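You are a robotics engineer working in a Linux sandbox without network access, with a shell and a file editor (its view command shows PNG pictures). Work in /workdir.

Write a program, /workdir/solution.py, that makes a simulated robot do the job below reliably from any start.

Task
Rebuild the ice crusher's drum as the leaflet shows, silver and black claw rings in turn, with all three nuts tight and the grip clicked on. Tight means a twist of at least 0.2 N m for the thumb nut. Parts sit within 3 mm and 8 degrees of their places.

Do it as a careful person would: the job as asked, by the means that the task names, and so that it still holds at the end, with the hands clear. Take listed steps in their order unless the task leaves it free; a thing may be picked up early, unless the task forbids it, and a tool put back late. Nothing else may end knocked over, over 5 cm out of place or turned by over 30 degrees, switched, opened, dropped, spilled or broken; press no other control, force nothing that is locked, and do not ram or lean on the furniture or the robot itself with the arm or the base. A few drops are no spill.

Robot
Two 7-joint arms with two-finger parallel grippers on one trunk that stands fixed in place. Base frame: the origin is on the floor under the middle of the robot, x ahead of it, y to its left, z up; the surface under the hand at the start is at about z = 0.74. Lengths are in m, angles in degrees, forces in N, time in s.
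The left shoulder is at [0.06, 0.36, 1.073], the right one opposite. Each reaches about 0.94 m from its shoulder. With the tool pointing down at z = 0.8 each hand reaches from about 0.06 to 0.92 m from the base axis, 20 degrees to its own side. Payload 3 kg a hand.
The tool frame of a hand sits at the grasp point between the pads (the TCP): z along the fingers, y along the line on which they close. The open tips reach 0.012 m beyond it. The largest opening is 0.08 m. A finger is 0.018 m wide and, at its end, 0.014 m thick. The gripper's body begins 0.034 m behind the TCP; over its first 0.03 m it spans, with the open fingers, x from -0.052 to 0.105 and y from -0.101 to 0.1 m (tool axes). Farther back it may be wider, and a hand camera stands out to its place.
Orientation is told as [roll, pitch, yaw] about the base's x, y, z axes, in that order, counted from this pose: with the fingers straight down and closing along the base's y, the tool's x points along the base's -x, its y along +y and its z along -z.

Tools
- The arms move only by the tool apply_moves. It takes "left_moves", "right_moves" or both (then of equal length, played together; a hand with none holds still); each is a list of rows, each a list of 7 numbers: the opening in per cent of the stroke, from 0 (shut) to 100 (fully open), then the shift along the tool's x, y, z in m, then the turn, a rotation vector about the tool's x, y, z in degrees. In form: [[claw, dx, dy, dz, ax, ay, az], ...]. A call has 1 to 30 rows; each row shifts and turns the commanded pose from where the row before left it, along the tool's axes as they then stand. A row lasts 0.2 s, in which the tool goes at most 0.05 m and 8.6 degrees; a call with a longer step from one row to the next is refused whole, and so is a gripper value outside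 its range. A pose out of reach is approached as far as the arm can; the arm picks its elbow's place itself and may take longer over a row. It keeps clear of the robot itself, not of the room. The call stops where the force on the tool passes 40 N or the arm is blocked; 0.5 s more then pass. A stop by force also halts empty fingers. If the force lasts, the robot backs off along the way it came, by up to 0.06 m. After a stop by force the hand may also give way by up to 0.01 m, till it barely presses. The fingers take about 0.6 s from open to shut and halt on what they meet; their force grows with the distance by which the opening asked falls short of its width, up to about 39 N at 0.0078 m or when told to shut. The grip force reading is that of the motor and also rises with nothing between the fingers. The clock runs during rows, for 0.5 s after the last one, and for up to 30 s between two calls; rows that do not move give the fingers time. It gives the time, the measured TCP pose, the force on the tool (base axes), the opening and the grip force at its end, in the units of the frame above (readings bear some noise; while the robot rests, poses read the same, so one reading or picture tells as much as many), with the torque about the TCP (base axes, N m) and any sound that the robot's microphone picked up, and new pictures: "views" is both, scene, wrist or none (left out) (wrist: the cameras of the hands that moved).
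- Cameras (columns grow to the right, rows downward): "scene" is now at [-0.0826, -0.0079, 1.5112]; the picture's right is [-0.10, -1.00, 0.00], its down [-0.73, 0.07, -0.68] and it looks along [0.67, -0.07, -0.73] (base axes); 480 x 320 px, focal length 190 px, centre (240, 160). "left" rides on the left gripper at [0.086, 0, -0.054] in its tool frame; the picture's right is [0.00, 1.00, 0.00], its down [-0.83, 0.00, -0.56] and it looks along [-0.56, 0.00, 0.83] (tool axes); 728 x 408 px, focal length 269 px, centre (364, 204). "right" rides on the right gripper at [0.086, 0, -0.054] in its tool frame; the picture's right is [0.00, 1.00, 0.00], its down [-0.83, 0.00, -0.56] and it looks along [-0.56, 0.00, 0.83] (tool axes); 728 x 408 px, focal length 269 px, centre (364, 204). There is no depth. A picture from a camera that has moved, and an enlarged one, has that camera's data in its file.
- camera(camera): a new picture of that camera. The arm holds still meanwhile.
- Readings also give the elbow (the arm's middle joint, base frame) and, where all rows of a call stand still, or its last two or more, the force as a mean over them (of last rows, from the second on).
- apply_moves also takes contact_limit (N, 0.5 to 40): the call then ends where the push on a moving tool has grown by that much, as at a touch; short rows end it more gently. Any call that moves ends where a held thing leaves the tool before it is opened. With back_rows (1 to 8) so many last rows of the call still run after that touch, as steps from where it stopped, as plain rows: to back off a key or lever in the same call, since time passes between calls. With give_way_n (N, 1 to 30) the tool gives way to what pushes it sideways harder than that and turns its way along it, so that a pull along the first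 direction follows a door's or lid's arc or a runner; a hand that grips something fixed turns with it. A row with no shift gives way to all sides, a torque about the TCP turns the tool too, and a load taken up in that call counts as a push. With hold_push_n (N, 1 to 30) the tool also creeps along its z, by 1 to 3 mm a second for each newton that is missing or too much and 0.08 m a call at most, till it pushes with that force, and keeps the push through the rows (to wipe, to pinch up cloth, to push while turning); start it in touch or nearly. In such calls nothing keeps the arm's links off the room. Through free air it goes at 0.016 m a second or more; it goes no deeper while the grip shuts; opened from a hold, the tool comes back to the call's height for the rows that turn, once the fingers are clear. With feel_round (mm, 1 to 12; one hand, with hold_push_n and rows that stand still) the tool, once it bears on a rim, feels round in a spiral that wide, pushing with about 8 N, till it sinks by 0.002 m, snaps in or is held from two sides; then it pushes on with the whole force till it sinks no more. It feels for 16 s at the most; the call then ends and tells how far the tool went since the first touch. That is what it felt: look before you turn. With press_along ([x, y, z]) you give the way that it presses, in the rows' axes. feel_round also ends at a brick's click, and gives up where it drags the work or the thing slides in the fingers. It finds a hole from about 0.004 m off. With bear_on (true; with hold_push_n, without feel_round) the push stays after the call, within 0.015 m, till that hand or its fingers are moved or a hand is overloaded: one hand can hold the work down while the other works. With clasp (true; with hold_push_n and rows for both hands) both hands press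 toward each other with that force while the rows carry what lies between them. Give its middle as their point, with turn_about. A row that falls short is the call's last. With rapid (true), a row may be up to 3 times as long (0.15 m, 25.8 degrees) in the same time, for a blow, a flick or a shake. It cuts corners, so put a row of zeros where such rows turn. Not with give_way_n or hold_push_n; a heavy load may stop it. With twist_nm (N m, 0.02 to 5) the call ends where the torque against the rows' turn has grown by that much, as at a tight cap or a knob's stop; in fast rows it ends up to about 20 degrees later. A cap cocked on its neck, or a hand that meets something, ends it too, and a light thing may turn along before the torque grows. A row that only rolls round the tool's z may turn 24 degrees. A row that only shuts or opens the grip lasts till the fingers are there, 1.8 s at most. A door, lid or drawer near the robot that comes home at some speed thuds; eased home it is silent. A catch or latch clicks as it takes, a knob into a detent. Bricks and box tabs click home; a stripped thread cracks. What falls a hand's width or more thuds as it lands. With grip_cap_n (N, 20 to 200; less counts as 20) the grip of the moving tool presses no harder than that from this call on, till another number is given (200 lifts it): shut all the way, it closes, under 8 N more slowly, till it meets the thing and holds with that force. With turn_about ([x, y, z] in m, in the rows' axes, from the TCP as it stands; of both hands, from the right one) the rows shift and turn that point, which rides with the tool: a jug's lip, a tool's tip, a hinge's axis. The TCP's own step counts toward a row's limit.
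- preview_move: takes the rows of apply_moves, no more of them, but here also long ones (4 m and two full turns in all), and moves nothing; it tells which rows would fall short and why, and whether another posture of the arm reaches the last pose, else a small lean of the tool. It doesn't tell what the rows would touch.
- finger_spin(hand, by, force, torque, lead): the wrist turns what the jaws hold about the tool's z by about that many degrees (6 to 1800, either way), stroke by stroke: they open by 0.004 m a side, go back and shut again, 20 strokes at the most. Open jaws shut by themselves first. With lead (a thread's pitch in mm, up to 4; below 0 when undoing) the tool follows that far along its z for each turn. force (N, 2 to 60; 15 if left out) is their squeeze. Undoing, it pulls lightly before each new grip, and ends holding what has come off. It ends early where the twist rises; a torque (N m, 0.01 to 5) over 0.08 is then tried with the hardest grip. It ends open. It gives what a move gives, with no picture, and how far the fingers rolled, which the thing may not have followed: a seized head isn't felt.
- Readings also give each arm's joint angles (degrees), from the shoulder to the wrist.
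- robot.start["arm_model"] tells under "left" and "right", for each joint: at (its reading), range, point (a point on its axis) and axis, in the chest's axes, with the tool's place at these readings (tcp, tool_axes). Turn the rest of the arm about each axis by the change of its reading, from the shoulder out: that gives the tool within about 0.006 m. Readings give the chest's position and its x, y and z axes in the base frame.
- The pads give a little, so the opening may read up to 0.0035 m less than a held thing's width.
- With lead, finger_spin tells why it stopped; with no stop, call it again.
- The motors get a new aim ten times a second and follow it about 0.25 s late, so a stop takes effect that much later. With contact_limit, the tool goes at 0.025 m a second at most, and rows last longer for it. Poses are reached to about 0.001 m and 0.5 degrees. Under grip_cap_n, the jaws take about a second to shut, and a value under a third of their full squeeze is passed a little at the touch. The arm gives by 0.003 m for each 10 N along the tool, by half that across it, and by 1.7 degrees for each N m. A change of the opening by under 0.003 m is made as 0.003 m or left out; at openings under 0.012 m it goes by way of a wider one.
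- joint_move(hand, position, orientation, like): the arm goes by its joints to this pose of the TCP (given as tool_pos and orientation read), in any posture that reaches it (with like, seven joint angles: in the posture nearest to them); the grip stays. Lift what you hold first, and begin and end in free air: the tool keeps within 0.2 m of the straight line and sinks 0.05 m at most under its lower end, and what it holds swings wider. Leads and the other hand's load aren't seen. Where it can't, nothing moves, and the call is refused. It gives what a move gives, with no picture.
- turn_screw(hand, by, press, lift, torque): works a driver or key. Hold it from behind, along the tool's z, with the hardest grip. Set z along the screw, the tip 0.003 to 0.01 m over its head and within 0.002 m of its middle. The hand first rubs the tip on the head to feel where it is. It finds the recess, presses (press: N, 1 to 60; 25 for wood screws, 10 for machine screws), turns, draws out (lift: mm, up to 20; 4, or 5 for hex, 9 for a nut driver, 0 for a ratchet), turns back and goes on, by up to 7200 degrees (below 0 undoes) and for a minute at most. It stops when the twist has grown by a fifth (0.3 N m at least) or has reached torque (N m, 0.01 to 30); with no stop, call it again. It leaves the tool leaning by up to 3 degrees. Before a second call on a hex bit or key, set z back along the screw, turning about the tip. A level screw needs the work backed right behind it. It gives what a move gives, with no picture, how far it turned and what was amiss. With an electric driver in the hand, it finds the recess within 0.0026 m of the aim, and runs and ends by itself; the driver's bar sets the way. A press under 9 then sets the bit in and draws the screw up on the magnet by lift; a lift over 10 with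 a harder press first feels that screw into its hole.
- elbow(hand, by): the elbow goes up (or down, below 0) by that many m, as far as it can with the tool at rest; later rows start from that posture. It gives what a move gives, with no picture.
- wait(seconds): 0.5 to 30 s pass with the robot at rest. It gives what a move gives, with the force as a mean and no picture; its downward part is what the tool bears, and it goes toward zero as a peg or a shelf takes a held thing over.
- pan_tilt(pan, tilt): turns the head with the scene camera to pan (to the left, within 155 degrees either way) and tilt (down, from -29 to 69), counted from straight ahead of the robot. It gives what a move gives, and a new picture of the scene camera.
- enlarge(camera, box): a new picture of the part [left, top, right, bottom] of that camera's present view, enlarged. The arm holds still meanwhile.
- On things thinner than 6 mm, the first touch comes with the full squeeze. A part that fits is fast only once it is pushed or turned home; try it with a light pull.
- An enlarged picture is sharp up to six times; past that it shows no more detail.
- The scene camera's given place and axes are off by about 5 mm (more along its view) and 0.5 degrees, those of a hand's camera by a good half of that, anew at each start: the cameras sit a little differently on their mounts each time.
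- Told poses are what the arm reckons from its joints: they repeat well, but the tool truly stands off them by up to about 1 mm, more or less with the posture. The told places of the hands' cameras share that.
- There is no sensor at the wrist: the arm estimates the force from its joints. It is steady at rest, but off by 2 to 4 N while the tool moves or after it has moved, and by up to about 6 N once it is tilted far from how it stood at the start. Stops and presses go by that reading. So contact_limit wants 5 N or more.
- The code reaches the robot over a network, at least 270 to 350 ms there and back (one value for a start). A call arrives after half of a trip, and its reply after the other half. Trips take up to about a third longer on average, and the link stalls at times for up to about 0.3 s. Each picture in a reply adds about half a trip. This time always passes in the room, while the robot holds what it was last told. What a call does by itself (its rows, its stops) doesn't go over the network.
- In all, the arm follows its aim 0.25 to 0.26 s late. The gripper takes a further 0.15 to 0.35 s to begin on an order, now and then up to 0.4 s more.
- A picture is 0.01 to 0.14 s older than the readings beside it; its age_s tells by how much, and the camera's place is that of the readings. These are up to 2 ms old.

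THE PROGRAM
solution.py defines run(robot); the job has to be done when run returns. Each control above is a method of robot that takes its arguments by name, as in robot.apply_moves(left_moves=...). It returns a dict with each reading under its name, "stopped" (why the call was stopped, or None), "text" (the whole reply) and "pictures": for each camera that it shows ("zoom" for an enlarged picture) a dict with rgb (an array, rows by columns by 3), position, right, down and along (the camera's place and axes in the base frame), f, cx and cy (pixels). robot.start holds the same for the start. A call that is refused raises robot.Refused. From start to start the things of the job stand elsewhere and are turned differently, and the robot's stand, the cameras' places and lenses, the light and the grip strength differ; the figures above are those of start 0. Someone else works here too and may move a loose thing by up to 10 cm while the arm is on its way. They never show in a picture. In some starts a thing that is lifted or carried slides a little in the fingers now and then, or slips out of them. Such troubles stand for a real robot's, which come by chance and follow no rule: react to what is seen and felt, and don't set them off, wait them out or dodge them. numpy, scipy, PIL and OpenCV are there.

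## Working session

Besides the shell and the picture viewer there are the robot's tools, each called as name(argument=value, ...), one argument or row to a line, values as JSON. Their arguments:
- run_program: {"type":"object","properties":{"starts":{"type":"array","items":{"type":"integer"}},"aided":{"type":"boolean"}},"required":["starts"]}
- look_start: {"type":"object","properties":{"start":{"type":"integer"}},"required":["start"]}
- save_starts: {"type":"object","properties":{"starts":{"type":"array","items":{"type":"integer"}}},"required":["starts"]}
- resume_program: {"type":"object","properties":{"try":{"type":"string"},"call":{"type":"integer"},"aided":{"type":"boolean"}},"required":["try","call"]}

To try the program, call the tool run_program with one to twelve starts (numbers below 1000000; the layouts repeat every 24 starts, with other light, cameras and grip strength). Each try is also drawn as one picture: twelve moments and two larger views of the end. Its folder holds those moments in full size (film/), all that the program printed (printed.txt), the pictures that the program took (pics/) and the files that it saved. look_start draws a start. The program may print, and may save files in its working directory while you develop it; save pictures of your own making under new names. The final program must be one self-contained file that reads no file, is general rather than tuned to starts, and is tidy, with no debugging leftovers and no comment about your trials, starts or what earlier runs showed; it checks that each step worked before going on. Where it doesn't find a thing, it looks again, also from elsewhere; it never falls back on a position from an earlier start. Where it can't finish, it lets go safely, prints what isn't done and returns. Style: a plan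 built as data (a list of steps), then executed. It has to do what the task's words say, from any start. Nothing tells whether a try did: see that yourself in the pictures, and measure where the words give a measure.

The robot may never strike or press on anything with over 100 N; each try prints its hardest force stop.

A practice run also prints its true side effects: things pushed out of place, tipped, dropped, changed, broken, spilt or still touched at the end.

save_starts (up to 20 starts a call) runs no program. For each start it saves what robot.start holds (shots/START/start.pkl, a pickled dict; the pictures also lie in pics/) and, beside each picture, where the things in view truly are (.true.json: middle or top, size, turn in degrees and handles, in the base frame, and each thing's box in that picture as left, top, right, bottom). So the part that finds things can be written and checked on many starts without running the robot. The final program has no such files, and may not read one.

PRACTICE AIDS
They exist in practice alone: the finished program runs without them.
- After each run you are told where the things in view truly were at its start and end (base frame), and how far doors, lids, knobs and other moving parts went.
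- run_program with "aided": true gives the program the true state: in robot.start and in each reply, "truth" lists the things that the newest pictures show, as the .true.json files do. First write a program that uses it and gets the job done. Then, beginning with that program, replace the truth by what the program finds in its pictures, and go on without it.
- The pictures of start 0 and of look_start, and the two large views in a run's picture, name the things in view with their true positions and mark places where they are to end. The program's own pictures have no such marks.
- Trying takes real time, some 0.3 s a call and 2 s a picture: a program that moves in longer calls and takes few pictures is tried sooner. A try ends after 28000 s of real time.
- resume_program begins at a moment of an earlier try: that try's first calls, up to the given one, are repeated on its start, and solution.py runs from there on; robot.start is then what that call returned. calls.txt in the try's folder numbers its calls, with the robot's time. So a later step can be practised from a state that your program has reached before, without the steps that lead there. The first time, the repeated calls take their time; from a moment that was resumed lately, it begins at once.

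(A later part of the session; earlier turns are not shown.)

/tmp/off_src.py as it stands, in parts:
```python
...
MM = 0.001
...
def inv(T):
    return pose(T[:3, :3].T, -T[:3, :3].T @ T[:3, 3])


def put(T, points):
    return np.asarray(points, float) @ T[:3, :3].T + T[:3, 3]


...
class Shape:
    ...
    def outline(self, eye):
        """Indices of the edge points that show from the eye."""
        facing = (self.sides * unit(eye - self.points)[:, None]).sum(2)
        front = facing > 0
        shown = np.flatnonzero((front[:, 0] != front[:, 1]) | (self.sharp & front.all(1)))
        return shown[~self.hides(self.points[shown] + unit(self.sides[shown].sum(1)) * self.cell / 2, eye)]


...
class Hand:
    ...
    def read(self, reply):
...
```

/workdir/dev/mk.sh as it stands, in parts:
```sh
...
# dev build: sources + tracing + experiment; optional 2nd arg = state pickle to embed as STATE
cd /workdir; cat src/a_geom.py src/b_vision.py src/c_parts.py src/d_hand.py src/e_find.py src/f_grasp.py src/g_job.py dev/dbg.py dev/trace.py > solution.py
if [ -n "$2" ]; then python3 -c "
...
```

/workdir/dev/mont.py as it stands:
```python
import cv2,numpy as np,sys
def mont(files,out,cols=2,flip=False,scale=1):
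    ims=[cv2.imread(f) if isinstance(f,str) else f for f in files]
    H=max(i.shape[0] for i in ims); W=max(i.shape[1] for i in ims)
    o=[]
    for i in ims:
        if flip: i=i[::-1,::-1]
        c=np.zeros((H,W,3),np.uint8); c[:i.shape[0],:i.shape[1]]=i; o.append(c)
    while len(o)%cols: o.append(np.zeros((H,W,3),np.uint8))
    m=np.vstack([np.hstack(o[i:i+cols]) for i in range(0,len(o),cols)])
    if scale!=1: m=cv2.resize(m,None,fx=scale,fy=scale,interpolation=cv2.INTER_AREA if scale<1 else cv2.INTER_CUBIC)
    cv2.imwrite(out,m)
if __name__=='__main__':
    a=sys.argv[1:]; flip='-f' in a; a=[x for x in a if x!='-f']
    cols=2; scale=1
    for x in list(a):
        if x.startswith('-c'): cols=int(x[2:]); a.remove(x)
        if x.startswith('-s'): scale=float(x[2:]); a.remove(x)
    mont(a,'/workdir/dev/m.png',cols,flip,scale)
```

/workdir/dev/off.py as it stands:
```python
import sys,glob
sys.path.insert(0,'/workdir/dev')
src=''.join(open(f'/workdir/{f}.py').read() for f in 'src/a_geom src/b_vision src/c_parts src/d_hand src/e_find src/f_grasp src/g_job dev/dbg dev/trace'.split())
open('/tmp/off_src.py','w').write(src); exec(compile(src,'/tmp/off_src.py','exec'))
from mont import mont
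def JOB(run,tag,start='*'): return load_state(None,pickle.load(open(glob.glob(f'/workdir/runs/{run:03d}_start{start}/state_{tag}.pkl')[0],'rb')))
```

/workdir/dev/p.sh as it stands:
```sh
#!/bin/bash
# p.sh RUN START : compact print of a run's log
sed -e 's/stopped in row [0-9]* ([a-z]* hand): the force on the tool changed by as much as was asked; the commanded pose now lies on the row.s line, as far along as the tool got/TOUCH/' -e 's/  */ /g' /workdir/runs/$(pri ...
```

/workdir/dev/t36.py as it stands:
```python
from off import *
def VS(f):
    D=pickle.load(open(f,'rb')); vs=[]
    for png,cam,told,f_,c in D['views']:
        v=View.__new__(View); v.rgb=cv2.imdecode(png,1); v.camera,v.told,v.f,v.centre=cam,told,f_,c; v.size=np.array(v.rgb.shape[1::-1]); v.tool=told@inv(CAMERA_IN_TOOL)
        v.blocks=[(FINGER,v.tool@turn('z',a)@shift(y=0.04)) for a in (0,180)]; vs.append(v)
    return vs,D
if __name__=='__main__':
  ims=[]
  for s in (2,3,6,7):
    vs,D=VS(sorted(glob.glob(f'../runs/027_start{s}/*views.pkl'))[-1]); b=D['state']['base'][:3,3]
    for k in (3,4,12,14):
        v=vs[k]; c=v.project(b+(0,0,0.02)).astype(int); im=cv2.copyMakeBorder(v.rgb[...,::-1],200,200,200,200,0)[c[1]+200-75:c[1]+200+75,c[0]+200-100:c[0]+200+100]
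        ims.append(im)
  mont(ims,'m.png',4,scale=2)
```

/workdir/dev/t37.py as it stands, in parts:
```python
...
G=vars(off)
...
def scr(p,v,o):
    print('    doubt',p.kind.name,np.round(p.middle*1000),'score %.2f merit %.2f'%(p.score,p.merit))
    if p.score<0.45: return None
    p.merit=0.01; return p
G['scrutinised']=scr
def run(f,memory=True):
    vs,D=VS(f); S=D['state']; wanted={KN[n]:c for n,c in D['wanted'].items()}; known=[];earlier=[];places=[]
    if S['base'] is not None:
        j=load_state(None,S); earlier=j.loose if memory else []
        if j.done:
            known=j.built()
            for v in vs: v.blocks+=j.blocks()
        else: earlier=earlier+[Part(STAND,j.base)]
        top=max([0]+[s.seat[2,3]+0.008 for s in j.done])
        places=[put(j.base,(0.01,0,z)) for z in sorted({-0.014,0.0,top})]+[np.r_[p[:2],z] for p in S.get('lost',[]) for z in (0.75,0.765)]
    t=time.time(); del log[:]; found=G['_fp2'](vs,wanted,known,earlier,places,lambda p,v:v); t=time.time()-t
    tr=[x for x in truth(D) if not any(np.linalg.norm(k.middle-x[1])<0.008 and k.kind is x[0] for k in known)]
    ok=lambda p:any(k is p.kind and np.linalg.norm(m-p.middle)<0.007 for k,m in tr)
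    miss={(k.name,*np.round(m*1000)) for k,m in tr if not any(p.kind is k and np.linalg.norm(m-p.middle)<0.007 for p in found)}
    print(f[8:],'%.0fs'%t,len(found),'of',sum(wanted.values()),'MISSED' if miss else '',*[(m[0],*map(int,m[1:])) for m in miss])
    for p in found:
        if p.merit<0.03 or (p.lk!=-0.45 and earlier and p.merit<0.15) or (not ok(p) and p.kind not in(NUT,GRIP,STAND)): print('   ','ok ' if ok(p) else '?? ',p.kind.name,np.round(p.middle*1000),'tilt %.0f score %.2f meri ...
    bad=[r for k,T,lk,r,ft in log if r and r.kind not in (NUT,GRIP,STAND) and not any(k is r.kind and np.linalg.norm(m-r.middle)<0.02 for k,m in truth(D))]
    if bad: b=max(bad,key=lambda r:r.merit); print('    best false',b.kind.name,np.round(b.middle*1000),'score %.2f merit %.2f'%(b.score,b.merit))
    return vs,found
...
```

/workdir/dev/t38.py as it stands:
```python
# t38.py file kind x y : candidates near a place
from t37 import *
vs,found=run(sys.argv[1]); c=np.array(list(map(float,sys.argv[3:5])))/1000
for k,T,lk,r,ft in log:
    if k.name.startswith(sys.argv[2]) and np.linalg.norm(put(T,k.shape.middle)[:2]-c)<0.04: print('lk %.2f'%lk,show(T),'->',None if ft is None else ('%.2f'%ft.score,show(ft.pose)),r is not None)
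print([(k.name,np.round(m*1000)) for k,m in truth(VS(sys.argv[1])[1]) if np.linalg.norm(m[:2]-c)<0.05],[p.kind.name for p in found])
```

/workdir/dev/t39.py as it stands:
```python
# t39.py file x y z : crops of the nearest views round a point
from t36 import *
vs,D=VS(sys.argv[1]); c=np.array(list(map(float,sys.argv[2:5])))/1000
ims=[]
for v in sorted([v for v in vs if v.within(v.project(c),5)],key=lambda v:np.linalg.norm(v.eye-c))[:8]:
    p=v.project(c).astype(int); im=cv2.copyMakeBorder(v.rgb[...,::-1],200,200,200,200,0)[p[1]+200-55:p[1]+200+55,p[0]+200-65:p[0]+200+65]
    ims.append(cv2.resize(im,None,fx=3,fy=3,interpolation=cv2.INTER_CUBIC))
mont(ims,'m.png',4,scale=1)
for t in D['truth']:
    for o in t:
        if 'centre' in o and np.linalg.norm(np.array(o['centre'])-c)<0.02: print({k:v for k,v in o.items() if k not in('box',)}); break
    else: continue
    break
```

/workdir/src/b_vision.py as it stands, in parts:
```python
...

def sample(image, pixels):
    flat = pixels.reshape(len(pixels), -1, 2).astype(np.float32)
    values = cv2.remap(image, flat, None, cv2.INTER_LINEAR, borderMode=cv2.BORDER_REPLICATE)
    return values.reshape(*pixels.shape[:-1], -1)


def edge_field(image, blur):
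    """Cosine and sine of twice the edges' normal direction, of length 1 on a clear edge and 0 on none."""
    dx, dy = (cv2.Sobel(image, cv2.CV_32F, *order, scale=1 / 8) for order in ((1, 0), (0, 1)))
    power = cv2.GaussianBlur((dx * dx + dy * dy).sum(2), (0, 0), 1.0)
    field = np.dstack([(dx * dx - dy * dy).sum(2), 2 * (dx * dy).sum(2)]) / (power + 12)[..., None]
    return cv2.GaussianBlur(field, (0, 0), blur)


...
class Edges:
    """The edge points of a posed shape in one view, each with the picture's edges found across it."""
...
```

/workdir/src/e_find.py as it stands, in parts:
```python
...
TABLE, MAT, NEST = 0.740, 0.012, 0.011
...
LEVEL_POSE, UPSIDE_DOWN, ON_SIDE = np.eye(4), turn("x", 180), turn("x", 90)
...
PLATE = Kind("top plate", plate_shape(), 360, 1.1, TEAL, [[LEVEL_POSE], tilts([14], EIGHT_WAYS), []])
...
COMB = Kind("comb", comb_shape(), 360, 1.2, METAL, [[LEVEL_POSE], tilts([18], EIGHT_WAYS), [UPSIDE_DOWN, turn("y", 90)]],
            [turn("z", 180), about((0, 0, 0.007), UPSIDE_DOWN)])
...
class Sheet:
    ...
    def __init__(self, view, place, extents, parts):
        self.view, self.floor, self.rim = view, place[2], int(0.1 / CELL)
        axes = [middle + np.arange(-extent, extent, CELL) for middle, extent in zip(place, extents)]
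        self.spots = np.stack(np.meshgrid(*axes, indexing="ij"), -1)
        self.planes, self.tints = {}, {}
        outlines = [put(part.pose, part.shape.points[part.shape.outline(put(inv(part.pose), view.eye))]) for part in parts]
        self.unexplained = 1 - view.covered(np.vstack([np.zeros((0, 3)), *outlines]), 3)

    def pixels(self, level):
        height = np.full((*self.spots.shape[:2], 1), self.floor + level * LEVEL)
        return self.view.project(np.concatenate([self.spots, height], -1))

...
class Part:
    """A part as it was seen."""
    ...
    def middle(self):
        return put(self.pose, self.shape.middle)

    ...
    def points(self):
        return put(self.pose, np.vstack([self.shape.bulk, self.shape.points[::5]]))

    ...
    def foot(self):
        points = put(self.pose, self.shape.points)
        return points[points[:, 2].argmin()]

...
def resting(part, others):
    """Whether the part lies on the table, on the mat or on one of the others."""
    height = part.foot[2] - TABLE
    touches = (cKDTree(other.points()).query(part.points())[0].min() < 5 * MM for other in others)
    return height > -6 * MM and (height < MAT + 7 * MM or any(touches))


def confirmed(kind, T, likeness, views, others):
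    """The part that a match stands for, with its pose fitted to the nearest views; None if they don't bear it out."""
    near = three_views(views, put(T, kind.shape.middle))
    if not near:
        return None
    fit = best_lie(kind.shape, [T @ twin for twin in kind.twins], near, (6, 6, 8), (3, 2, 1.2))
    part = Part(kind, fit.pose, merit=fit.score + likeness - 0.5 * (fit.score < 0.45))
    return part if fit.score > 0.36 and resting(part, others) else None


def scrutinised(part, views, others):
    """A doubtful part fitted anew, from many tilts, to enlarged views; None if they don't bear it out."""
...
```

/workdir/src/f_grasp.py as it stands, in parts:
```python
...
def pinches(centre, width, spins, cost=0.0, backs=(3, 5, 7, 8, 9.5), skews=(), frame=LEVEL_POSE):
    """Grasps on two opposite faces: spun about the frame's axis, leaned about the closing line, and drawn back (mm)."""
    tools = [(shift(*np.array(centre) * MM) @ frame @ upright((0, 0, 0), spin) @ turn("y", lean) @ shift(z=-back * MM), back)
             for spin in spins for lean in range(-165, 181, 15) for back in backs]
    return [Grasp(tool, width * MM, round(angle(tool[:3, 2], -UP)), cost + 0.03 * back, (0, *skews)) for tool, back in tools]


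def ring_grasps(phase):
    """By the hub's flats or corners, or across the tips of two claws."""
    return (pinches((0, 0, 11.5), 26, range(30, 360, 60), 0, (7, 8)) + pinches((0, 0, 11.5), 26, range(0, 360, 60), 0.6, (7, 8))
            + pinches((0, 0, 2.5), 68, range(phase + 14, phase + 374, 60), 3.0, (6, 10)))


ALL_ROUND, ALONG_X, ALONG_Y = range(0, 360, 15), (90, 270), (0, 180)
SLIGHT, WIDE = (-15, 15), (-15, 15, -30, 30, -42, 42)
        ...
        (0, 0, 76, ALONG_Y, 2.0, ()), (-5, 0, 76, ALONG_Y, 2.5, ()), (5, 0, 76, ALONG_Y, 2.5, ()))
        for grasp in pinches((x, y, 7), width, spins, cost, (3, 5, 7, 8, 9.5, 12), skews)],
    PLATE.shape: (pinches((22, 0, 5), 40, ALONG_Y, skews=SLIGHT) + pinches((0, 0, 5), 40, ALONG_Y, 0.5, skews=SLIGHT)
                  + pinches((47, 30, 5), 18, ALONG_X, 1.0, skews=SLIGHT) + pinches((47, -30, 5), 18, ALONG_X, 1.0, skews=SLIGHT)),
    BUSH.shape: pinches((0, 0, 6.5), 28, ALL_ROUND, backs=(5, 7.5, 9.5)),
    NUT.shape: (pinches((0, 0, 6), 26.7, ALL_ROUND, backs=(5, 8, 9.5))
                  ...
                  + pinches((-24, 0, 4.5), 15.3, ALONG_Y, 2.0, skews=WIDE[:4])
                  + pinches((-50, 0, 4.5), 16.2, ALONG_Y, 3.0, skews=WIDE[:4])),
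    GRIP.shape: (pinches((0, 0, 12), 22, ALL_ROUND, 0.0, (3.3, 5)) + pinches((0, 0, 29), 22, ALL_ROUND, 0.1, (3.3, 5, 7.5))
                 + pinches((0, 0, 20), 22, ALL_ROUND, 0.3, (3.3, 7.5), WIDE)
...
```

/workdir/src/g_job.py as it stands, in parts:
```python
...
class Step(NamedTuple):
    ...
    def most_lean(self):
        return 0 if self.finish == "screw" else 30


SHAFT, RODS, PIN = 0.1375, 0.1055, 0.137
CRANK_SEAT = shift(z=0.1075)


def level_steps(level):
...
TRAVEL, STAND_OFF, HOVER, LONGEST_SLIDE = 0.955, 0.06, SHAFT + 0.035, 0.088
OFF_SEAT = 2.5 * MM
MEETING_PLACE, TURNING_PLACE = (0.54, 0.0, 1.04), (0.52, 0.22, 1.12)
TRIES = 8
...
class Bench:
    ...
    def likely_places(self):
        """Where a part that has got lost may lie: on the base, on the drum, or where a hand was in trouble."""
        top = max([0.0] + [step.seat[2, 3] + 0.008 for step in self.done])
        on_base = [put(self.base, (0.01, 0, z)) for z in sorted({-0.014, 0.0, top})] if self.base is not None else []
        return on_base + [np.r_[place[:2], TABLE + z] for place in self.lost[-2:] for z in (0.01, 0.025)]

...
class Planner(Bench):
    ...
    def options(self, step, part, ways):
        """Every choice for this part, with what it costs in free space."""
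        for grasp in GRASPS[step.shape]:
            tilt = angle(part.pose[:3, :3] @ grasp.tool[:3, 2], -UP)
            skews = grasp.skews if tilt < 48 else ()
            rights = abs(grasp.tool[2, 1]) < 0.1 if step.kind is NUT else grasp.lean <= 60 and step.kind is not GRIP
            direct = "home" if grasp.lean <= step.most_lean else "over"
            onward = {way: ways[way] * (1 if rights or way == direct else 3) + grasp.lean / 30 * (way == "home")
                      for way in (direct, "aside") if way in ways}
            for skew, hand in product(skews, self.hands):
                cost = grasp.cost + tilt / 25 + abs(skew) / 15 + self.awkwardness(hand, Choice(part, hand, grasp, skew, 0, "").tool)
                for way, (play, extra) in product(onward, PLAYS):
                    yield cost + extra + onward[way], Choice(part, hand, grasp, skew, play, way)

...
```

```bash
cd /workdir/dev; ls ../runs/028_start5/*views.pkl | head -4; ls ../runs/028_start5/*_check.jpg | sed -n 4,6p; python3 t39.py $(ls ../runs/028_start5/*views.pkl | sed -n 3p) 700 45 804; cp m.png m1.png; ls ../runs/028_start7/*scrut.jpg | tail -1; python3 t39.py $(ls ../runs/028_start7/*views.pkl | tail -1) 811 -101 776; python3 mont.py -c1 m1.png m.png
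```

```text
../runs/028_start5/d003_views.pkl
../runs/028_start5/d030_views.pkl
../runs/028_start5/d031_views.pkl
../runs/028_start5/d034_views.pkl
../runs/028_start5/d025_check.jpg
../runs/028_start5/d027_check.jpg
../runs/028_start5/d029_check.jpg
{'name': 'comb piece', 'centre': [0.7, 0.045, 0.804], 'size': [0.04, 0.075, 0.014], 'yaw': 3.0, 'tilt': 90, 'foot_top_z': [0.784, 0.825]}
../runs/028_start7/d040_scrut.jpg
{'name': 'comb piece', 'centre': [0.811, -0.101, 0.776], 'size': [0.04, 0.075, 0.014], 'yaw': 108.0, 'tilt': 29, 'foot_top_z': [0.75, 0.801]}
```

View /workdir/dev/m.png

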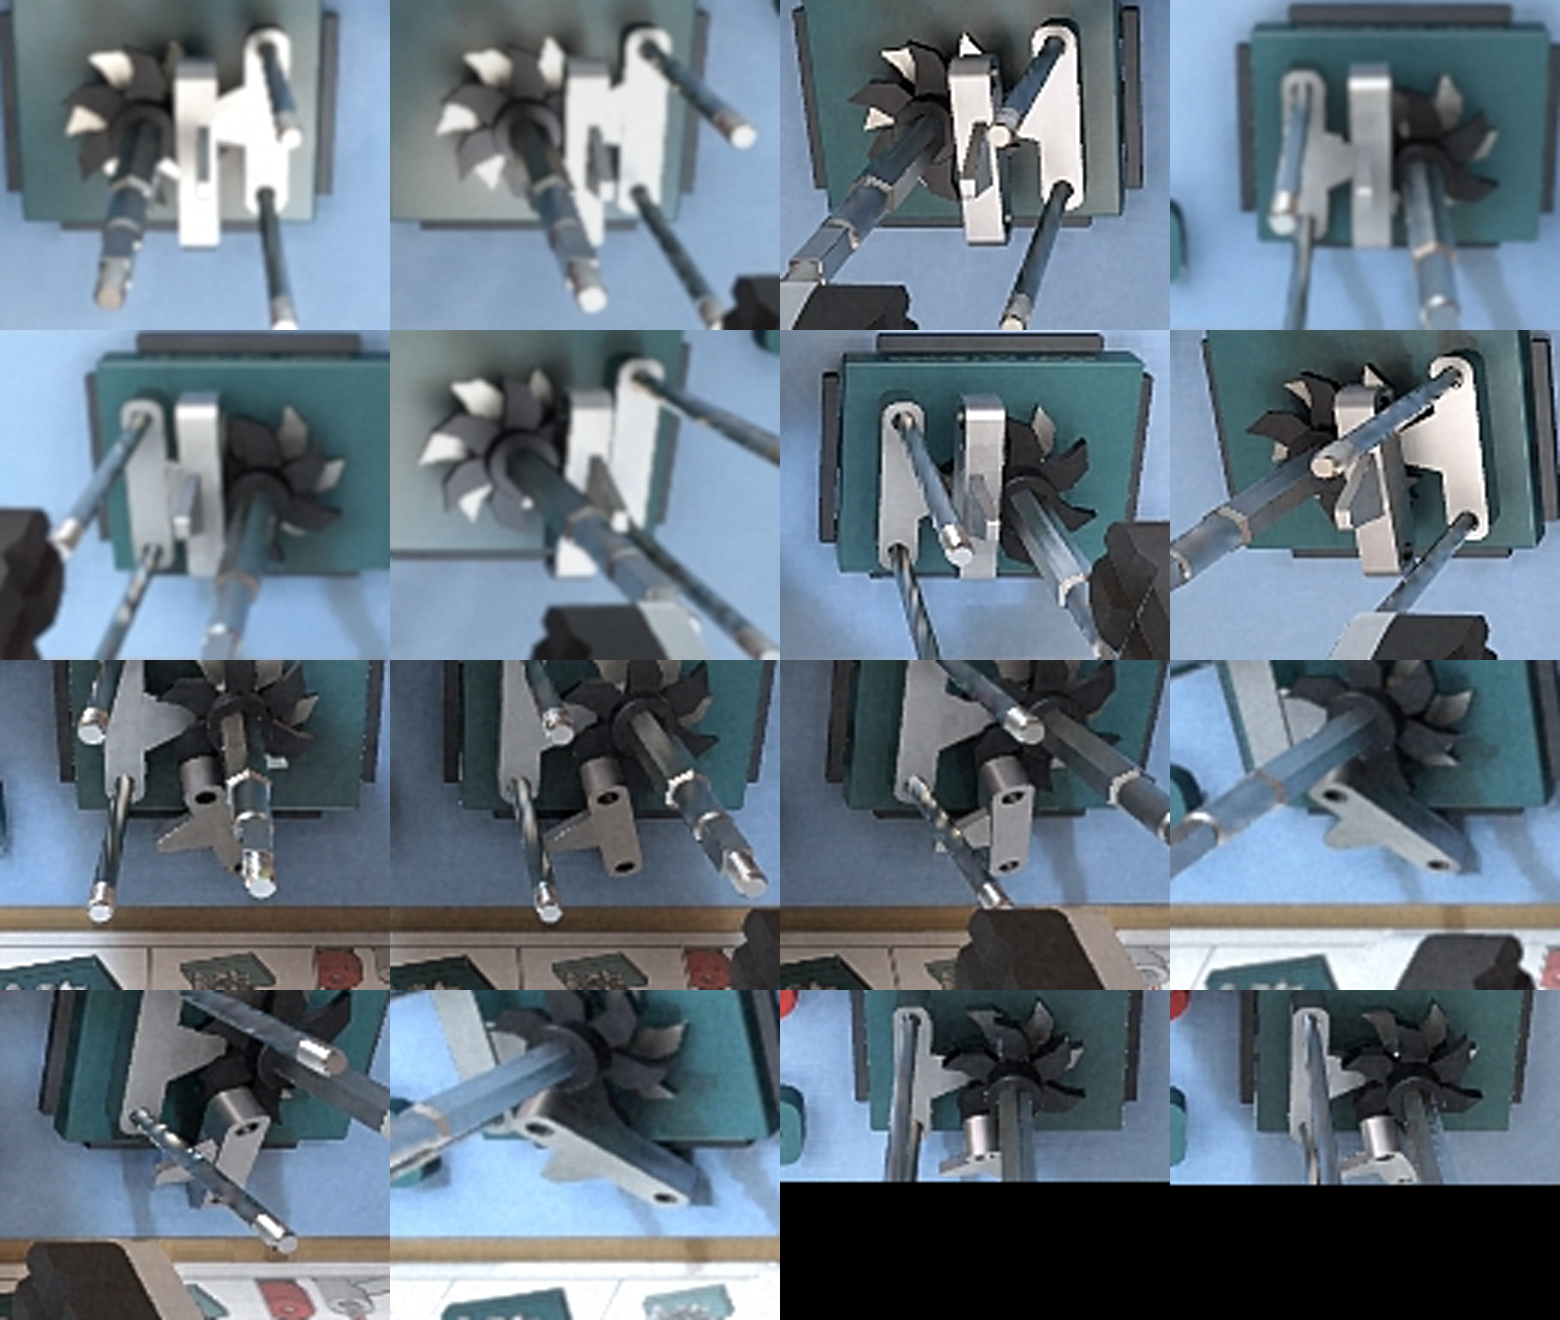

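```bash
cd /workdir/dev; dev=..; ./p.sh 28 6 200 | grep -n -A14 "DROP second rod" | grep -v -i opencv | cut -c1-160; f=$(ls ../runs/028_start6/*views.pkl | tail -2 | head -1); echo $f;  python3 t39.py $f 846 22 762;  ./p.sh 28 8 250 | grep -B4 -A6 "887s"; for s in 2 6; do ./p.sh 28 $s 250 | grep -B9 -A10 "comb 2: it is not"; done
```

```text
324:DROP second rod nut [ -0. -1. 112.]
325- ! r 2725s [680.1 -79.9 988.8] F [-1.9 2.5 1.4] w 38.2 heard: thud
326-second rod nut: let fall
327- base 0.69 [708.14 -32.42 766.41 -0. -0.07 -89.68]
328- check 0.27 [ 0.04 1.5 -2.18 10.02 -0.81 -0.35]
329- base 0.61 [708.84 -31.97 765.4 -0.08 0.04 -89.49]
330- check 0.26 [-0.1 0.22 1.74 -0.13 0.26 -0.35]
331- base 0.60 [709.09 -31.77 765.64 0.08 -0.09 -89.58]
332- check 0.11 [ 0.01 0.26 -3.01 -0.44 -0.45 -0.09]
333- scrutiny nut [850. 171. 749.] tilt 90 merit -1.46 -> [851. 172. 748.] tilt 90 score 0.25 NO
334- scrutiny nut [846. 22. 760.] tilt 89 merit -0.75 -> [846. 24. 755.] tilt 87 score 0.33 NO
335- scrutiny nut [830. -65. 768.] tilt 90 merit -1.45 -> [824. -63. 763.] tilt 90 score 0.25 NO
336- scrutiny nut [751. -5. 783.] tilt 94 merit -1.26 -> [753. -4. 782.] tilt 96 score 0.35 NO
337- scrutiny nut [467. 439. 762.] tilt 65 merit -1.28 -> [467. 439. 763.] tilt 73 score 0.32 NO
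338- scrutiny nut [ 552. -665. 756.] tilt 90 merit -1.30 -> [ 552. -663. 759.] tilt 71 score 0.24 NO
../runs/028_start6/d325_views.pkl
 on post at 62.9
 check 0.80 [-0.81 -0.53 0.82 -0.37 0.36 0.4 ]
878s black ring 6: left home at [672. 239. 771.] spin 60 [13. -8.] in part [-2. -1. 19.] lean 15 skew 0 w 26 open 38 crowd 0.5 
 inspect 0.81 [673.23 241.65 751.27 -0.05 -0.14 29.43] shade -2.23
 ! l 887s [673.2 240.2 771.5] F [ 0.2 -1. -0.7] w 38.5 stopped in row 7 (left hand): the force on the tool passed its limit at 40 N (the readings are from after the stop); the commanded pose is now the measured one
 inhand 0.81 [ 0.18 -0.04 -0.41 0.12 -0.05 -0.07] w 23.4
 base 0.66 [706.85 -84.01 766.12 -0.16 -0. -90.16]
 on post at 85.8
 check 0.77 [ 0.96 0.39 -0.88 0.2 -0.06 0.13]
915s comb 6: right home at [ 803. -211. 771.] spin 2 [-0. -0.] in part [ 0. 27. 19.] lean 0 skew -15 w 16 open 33 crowd 0.5 
 inspect 0.89 [ 776.8 -219.4 752.33 0.2 0.18 -73. ] 
 on post at 85.2
 check 0.70 [ 0.7 0.1 -1.02 -0.1 -0.19 -0.61]
329s comb 2: right home at [ 752. -173. 766.] spin 4 [-0. -0.] in part [ 0. -22. 14.] lean 0 skew 0 w 16 open 28 crowd 0.0 
 inspect 0.84 [ 771.07 -171.92 752.75 -0.05 0.18 -86.17] 
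 inhand 0.82 [-2.13 0.18 -0.83 -0.29 0.06 -1.56] w 16.3
 base 0.69 [706.53 62.78 765.87 -0.13 -0.16 -90.24]
 inhand 0.83 [ 0.06 -0.02 -0.07 -0.28 0. -0.12] w 16.3
 on post at 93.3
 check 0.86 [-0.1 -0.82 2.68 -0.83 -0.01 0.5 ]
comb 2: it is not on its seat
 base 0.78 [708.1 64.24 765.11 0.02 -0.09 -89.99]
 check 0.89 [-0.17 0.24 0.44 0.39 0.08 0.54]
 check 0.87 [-0.16 0.26 0.37 0.34 0.01 0.55]
372s silver ring 3: left home at [548. 379. 771.] spin 65 [-0. 0.] in part [ 0. 0. 18.] lean 0 skew 0 w 26 open 38 crowd 0.0 
 inspect 0.76 [547.77 379.12 751.05 0.01 0.03 94.46] shade -0.55
 inhand 0.77 [-1.45 0.29 0.67 0.09 -0.12 0.04] w 23.4
 base 0.72 [708.4 64.37 765.39 0.14 -0.02 -90.03]
 on post at 87.1
 check 0.70 [ 0.16 0.24 0.03 0.03 -0.15 0.27]
407s comb 3: right home at [ 751. -243. 766.] spin -3 [-0. -0.] in part [ 0. -22. 14.] lean 0 skew 0 w 16 open 28 crowd 0.0 
895s comb 2: right home at [ 647. -267. 766.] spin -2 [-0. -0.] in part [ 0. -22. 14.] lean 0 skew 0 w 16 open 28 crowd 0.0 
 inspect 0.89 [ 667.76 -267.5 752.7 0.04 0.36 -91.86] 
 inhand 0.81 [ 0.36 0.36 -0.66 -0.12 -0.48 1.56] w 16.4
 base 0.63 [707.62 -32.44 765.88 -0.02 -0.01 -89.91]
 ! r 919s [684.7 -79.4 884.2] F [-1. 0.3 0.8] w 16.4 TOUCH
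 push 10 {} [684.7 -79.4 884.2] -> [684.4 -80.6 873.4] [-3.4 -2.4 2.5] 
 inhand 0.81 [ 0.48 0.01 -0.52 0.18 -3.56 -0.12] w 16.4
 on post at 94.5
 check 0.79 [-0.21 -0.55 3.33 -1.05 -0.45 0.19]
comb 2: it is not on its seat
 base 0.74 [708.53 -32.72 766.03 0.23 -0.05 -89.85]
 check 0.90 [-0.21 -0.69 2.94 -0.97 -0.47 0.1 ]
938s comb 2: right home at [708. -90. 800.] spin 90 [29. 1.] in part [11. -0. 17.] lean 30 skew 0 w 76 open 80 crowd 0.7 
 inspect 0.69 [708.37 -81.09 780.18 0.24 0.59 -90. ] 
 inhand 0.94 [ 0.56 -0.42 -0.32 -0.41 0.29 -0.06] w 74.1
 base 0.75 [708.59 -33.59 765.33 0.14 0.04 -89.72]
 ! r 973s [708.7 -91.2 803.7] F [-2.3 0.6 -1. ] w 74.1 TOUCH
 inhand 0.86 [-0.34 -0.02 -0.12 -0.2 2.35 -0.5 ] w 74.1
 on post at 20.4
 check 0.90 [-0.83 0.59 0.26 -0.08 0.53 0.06]
```

View /workdir/dev/m.png

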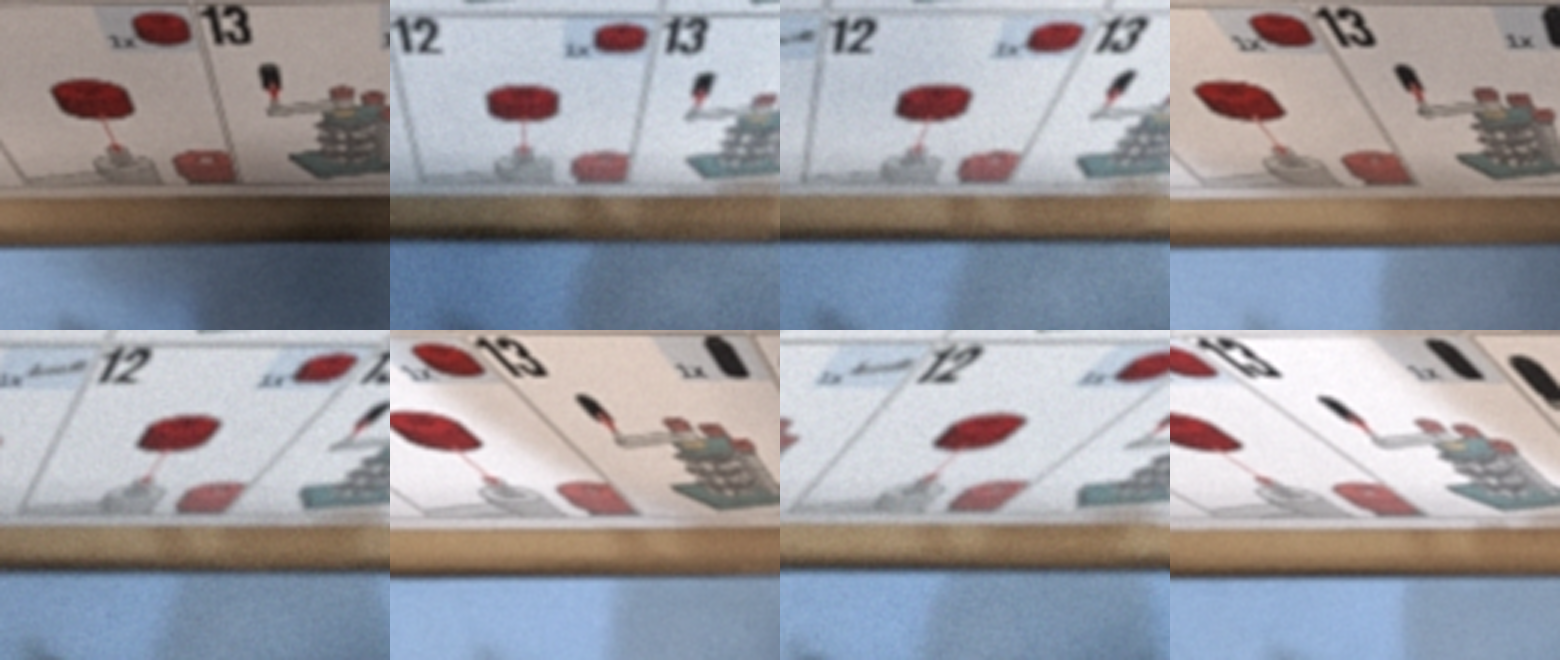

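```bash
cd /workdir/dev; ls ../runs/028_start6/film | head -30; cat > t44.py <<'E'
from t36 import *
vs,D=VS(sys.argv[1]); mont([vs[k].rgb[...,::-1].copy() for k in map(int,sys.argv[2:])],'m.png',2,scale=1)
E
python3 t44.py $(ls ../runs/028_start6/*views.pkl | tail -1) 0 3 8 11 4 12
```

```text
00_0s.png
01_123s.png
02_213s.png
03_499s.png
04_829s.png
05_1397s.png
06_1732s.png
07_2414s.png
08_2994s.png
09_4084s.png
10_4774s.png
11_5572s.png
```

View /workdir/dev/m.png

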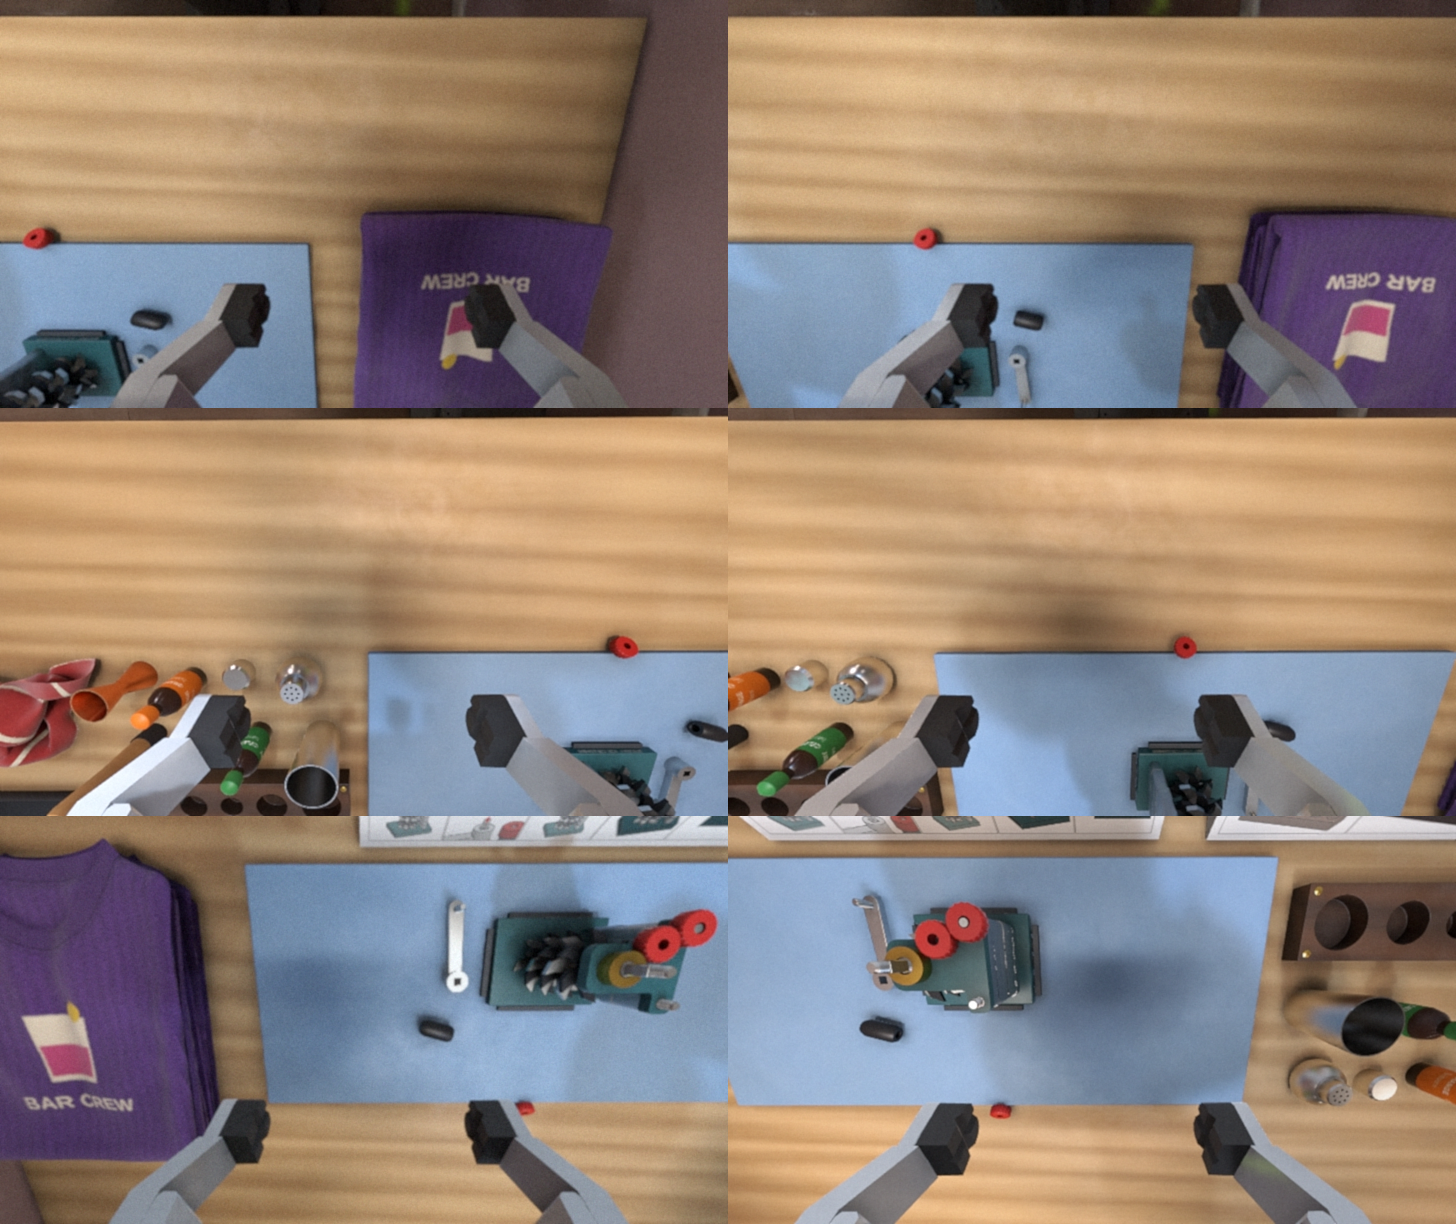

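View /workdir/runs/028_start6/film.png

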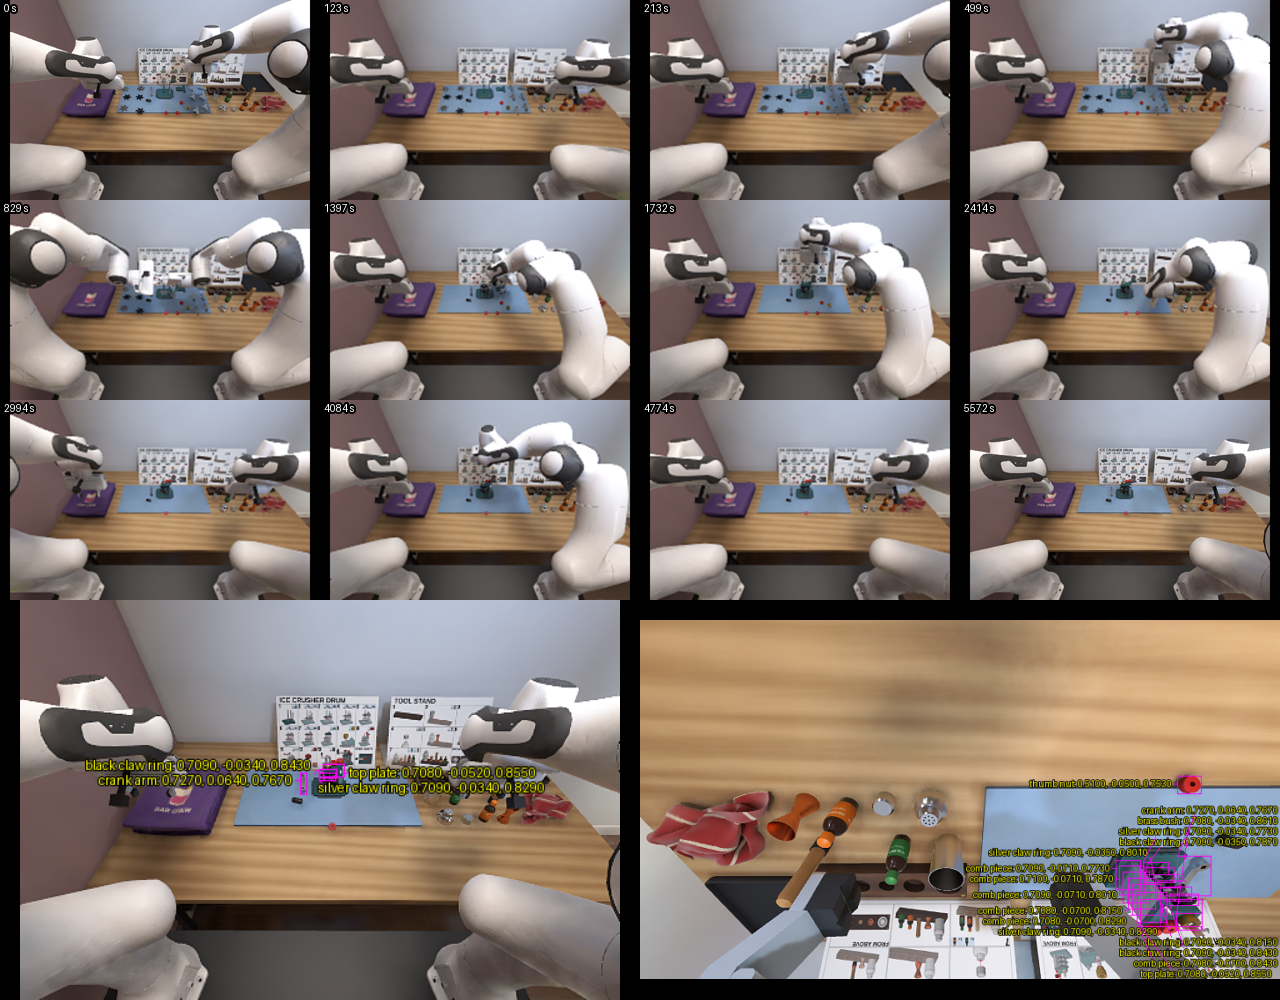

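```bash
cd /workdir && python3 - <<'E'
s=open('src/b_vision.py').read()
a=s.index('def sample('); b=s.index('def edge_field(')
s=s[:a]+'''def sample(image, pixels):
    count = pixels.size // 2
    rows = np.resize(pixels.astype(np.float32), (count // 512 + 1, 512, 2))
    values = cv2.remap(image, rows, None, cv2.INTER_LINEAR, borderMode=cv2.BORDER_REPLICATE)
    return values.reshape(rows.size // 2, -1)[:count].reshape(*pixels.shape[:-1], values.size * 2 // rows.size)


'''+s[b:]
open('src/b_vision.py','w').write(s)

s=open('src/e_find.py').read()
s=s.replace('''        outlines = [put(part.pose, part.shape.points[part.shape.outline(put(inv(part.pose), view.eye))]) for part in parts]
''','''        outlines = [put(part.pose, Edges(part.shape, part.pose, view, 0, most=2000).points) for part in parts]
''')
s=s.replace('''    part = Part(kind, fit.pose, merit=fit.score + likeness - 0.5 * (fit.score < 0.45))
    return part if fit.score > 0.36 and resting(part, others) else None
''','''    part = Part(kind, fit.pose, merit=fit.score + likeness - 0.5 * (fit.score < 0.45))
    if part.foot[2] > TABLE + MAT + 4 * MM:
        part.merit = min(part.merit, 0.0)
    return part if fit.score > 0.36 and part.merit > -1.1 and resting(part, others) else None
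''')
open('src/e_find.py','w').write(s)

s=open('src/f_grasp.py').read()
s=s.replace('''        for grasp in pinches((x, y, 7), width, spins, cost, (3, 5, 7, 8, 9.5, 12), skews)],
''','''        for grasp in pinches((x, y, 7), width, spins, cost, (3, 5, 7, 8, 9.5, 12), skews)]
    + by_faces([(0, y, 7) for y in (-34, -26, 26, 34)], 14),
''')
s=s.replace('''pinches((47, -30, 5), 18, ALONG_X, 1.0, skews=SLIGHT)),''','''pinches((47, -30, 5), 18, ALONG_X, 1.0, skews=SLIGHT)
                  + by_faces([(-14, -14, 5), (-14, 14, 5), (50, 0, 5), (47, -33, 5), (47, 33, 5)], 10)),''')
s=s.replace('''pinches((-50, 0, 4.5), 16.2, ALONG_Y, 3.0, skews=WIDE[:4])),''','''pinches((-50, 0, 4.5), 16.2, ALONG_Y, 3.0, skews=WIDE[:4])
                  + by_faces([(x, 0, 4.5) for x in (-30, -45, -60)], 9)),''')
s=s.replace('''def ring_grasps(phase):''','''def by_faces(centres, thickness):
    """Grasps on top and bottom, for a flat part that stands on its edge."""
    return [grasp for centre in centres for grasp in pinches(centre, thickness, ALONG_Y, 1.5, (3, 7, 10), SLIGHT, ON_SIDE)]


def ring_grasps(phase):''')
open('src/f_grasp.py','w').write(s)

s=open('src/g_job.py').read()
s=s.replace("for z in sorted({-0.014, 0.0, top})]","for z in sorted({-0.014, 0.0, min(top, 0.094), top})]")
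s=s.replace("skews = grasp.skews if tilt < 48 else ()","skews = grasp.skews if tilt < steepest else ()")
s=s.replace('''        """Every choice for this part, with what it costs in free space."""
''','''        """Every choice for this part, with what it costs in free space."""
        steepest = 48 if part.middle[2] < TABLE + 0.035 else 70
''')
s=s.replace('''        return 0 if self.finish == "screw" else 30
''','''        return 0 if self.finish == "screw" else 30

    @property
    def slack(self):
        """How far above its seat the part may be seen. What goes on both rods is drawn down by their nuts."""
        return (4.5 if self.kind in (COMB, PLATE) else 2.5) * MM
''')
s=s.replace("OFF_SEAT = 2.5 * MM\n","").replace("OFF_SEAT","step.slack")
open('src/g_job.py','w').write(s)
s=open('dev/t37.py').read()
s=s.replace("""        top=max([0]+[s.seat[2,3]+0.008 for s in j.done])
        places=[put(j.base,(0.01,0,z)) for z in sorted({-0.014,0.0,top})]+[np.r_[p[:2],z] for p in S.get('lost',[]) for z in (0.75,0.765)]
""","        places=j.likely_places()\n")
s=s.replace("""    if p.score<0.45: return None
    p.merit=0.01; return p
""","""    r=G['_scr'](p,v,o)
    if r: r.score=r.merit+0.42; r.lk=0
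    return r
""")
open('dev/t37.py','w').write(s)
E
cd dev; ls ../runs/028_start6/*views.pkl | tail -25 | head -8;  (python3 t38.py ../runs/028_start5/d030_views.pkl comb 700 45 > /tmp/a.txt &  python3 t38.py $(ls ../runs/028_start6/*views.pkl | tail -21 | head -1) nut 720 -60 > /tmp/b.txt; wait); cut -c1-200 /tmp/a.txt /tmp/b.txt | head -70
```

```text
../runs/028_start6/d164_views.pkl
../runs/028_start6/d175_views.pkl
../runs/028_start6/d188_views.pkl
../runs/028_start6/d197_views.pkl
../runs/028_start6/d210_views.pkl
../runs/028_start6/d213_views.pkl
../runs/028_start6/d218_views.pkl
../runs/028_start6/d231_views.pkl
028_start5/d030_views.pkl 83s 15 of 16 MISSED ('comb', 700, 45, 804)
[('comb', array([700.,  45., 804.])), ('ring', array([708.,  65., 787.])), ('ring', array([708.,  65., 773.])), ('comb', array([708.,  29., 773.]))] ['bush', 'comb', 'nut', 'top plate', 'nut', 'comb',
028_start6/d210_views.pkl 25s 3 of 4 MISSED ('nut', 727, -58, 865)
[('ring', array([709., -35., 801.])), ('comb', array([708., -70., 815.])), ('ring', array([709., -35., 787.])), ('comb', array([709., -71., 801.])), ('ring', array([709., -34., 829.])), ('comb', array
```

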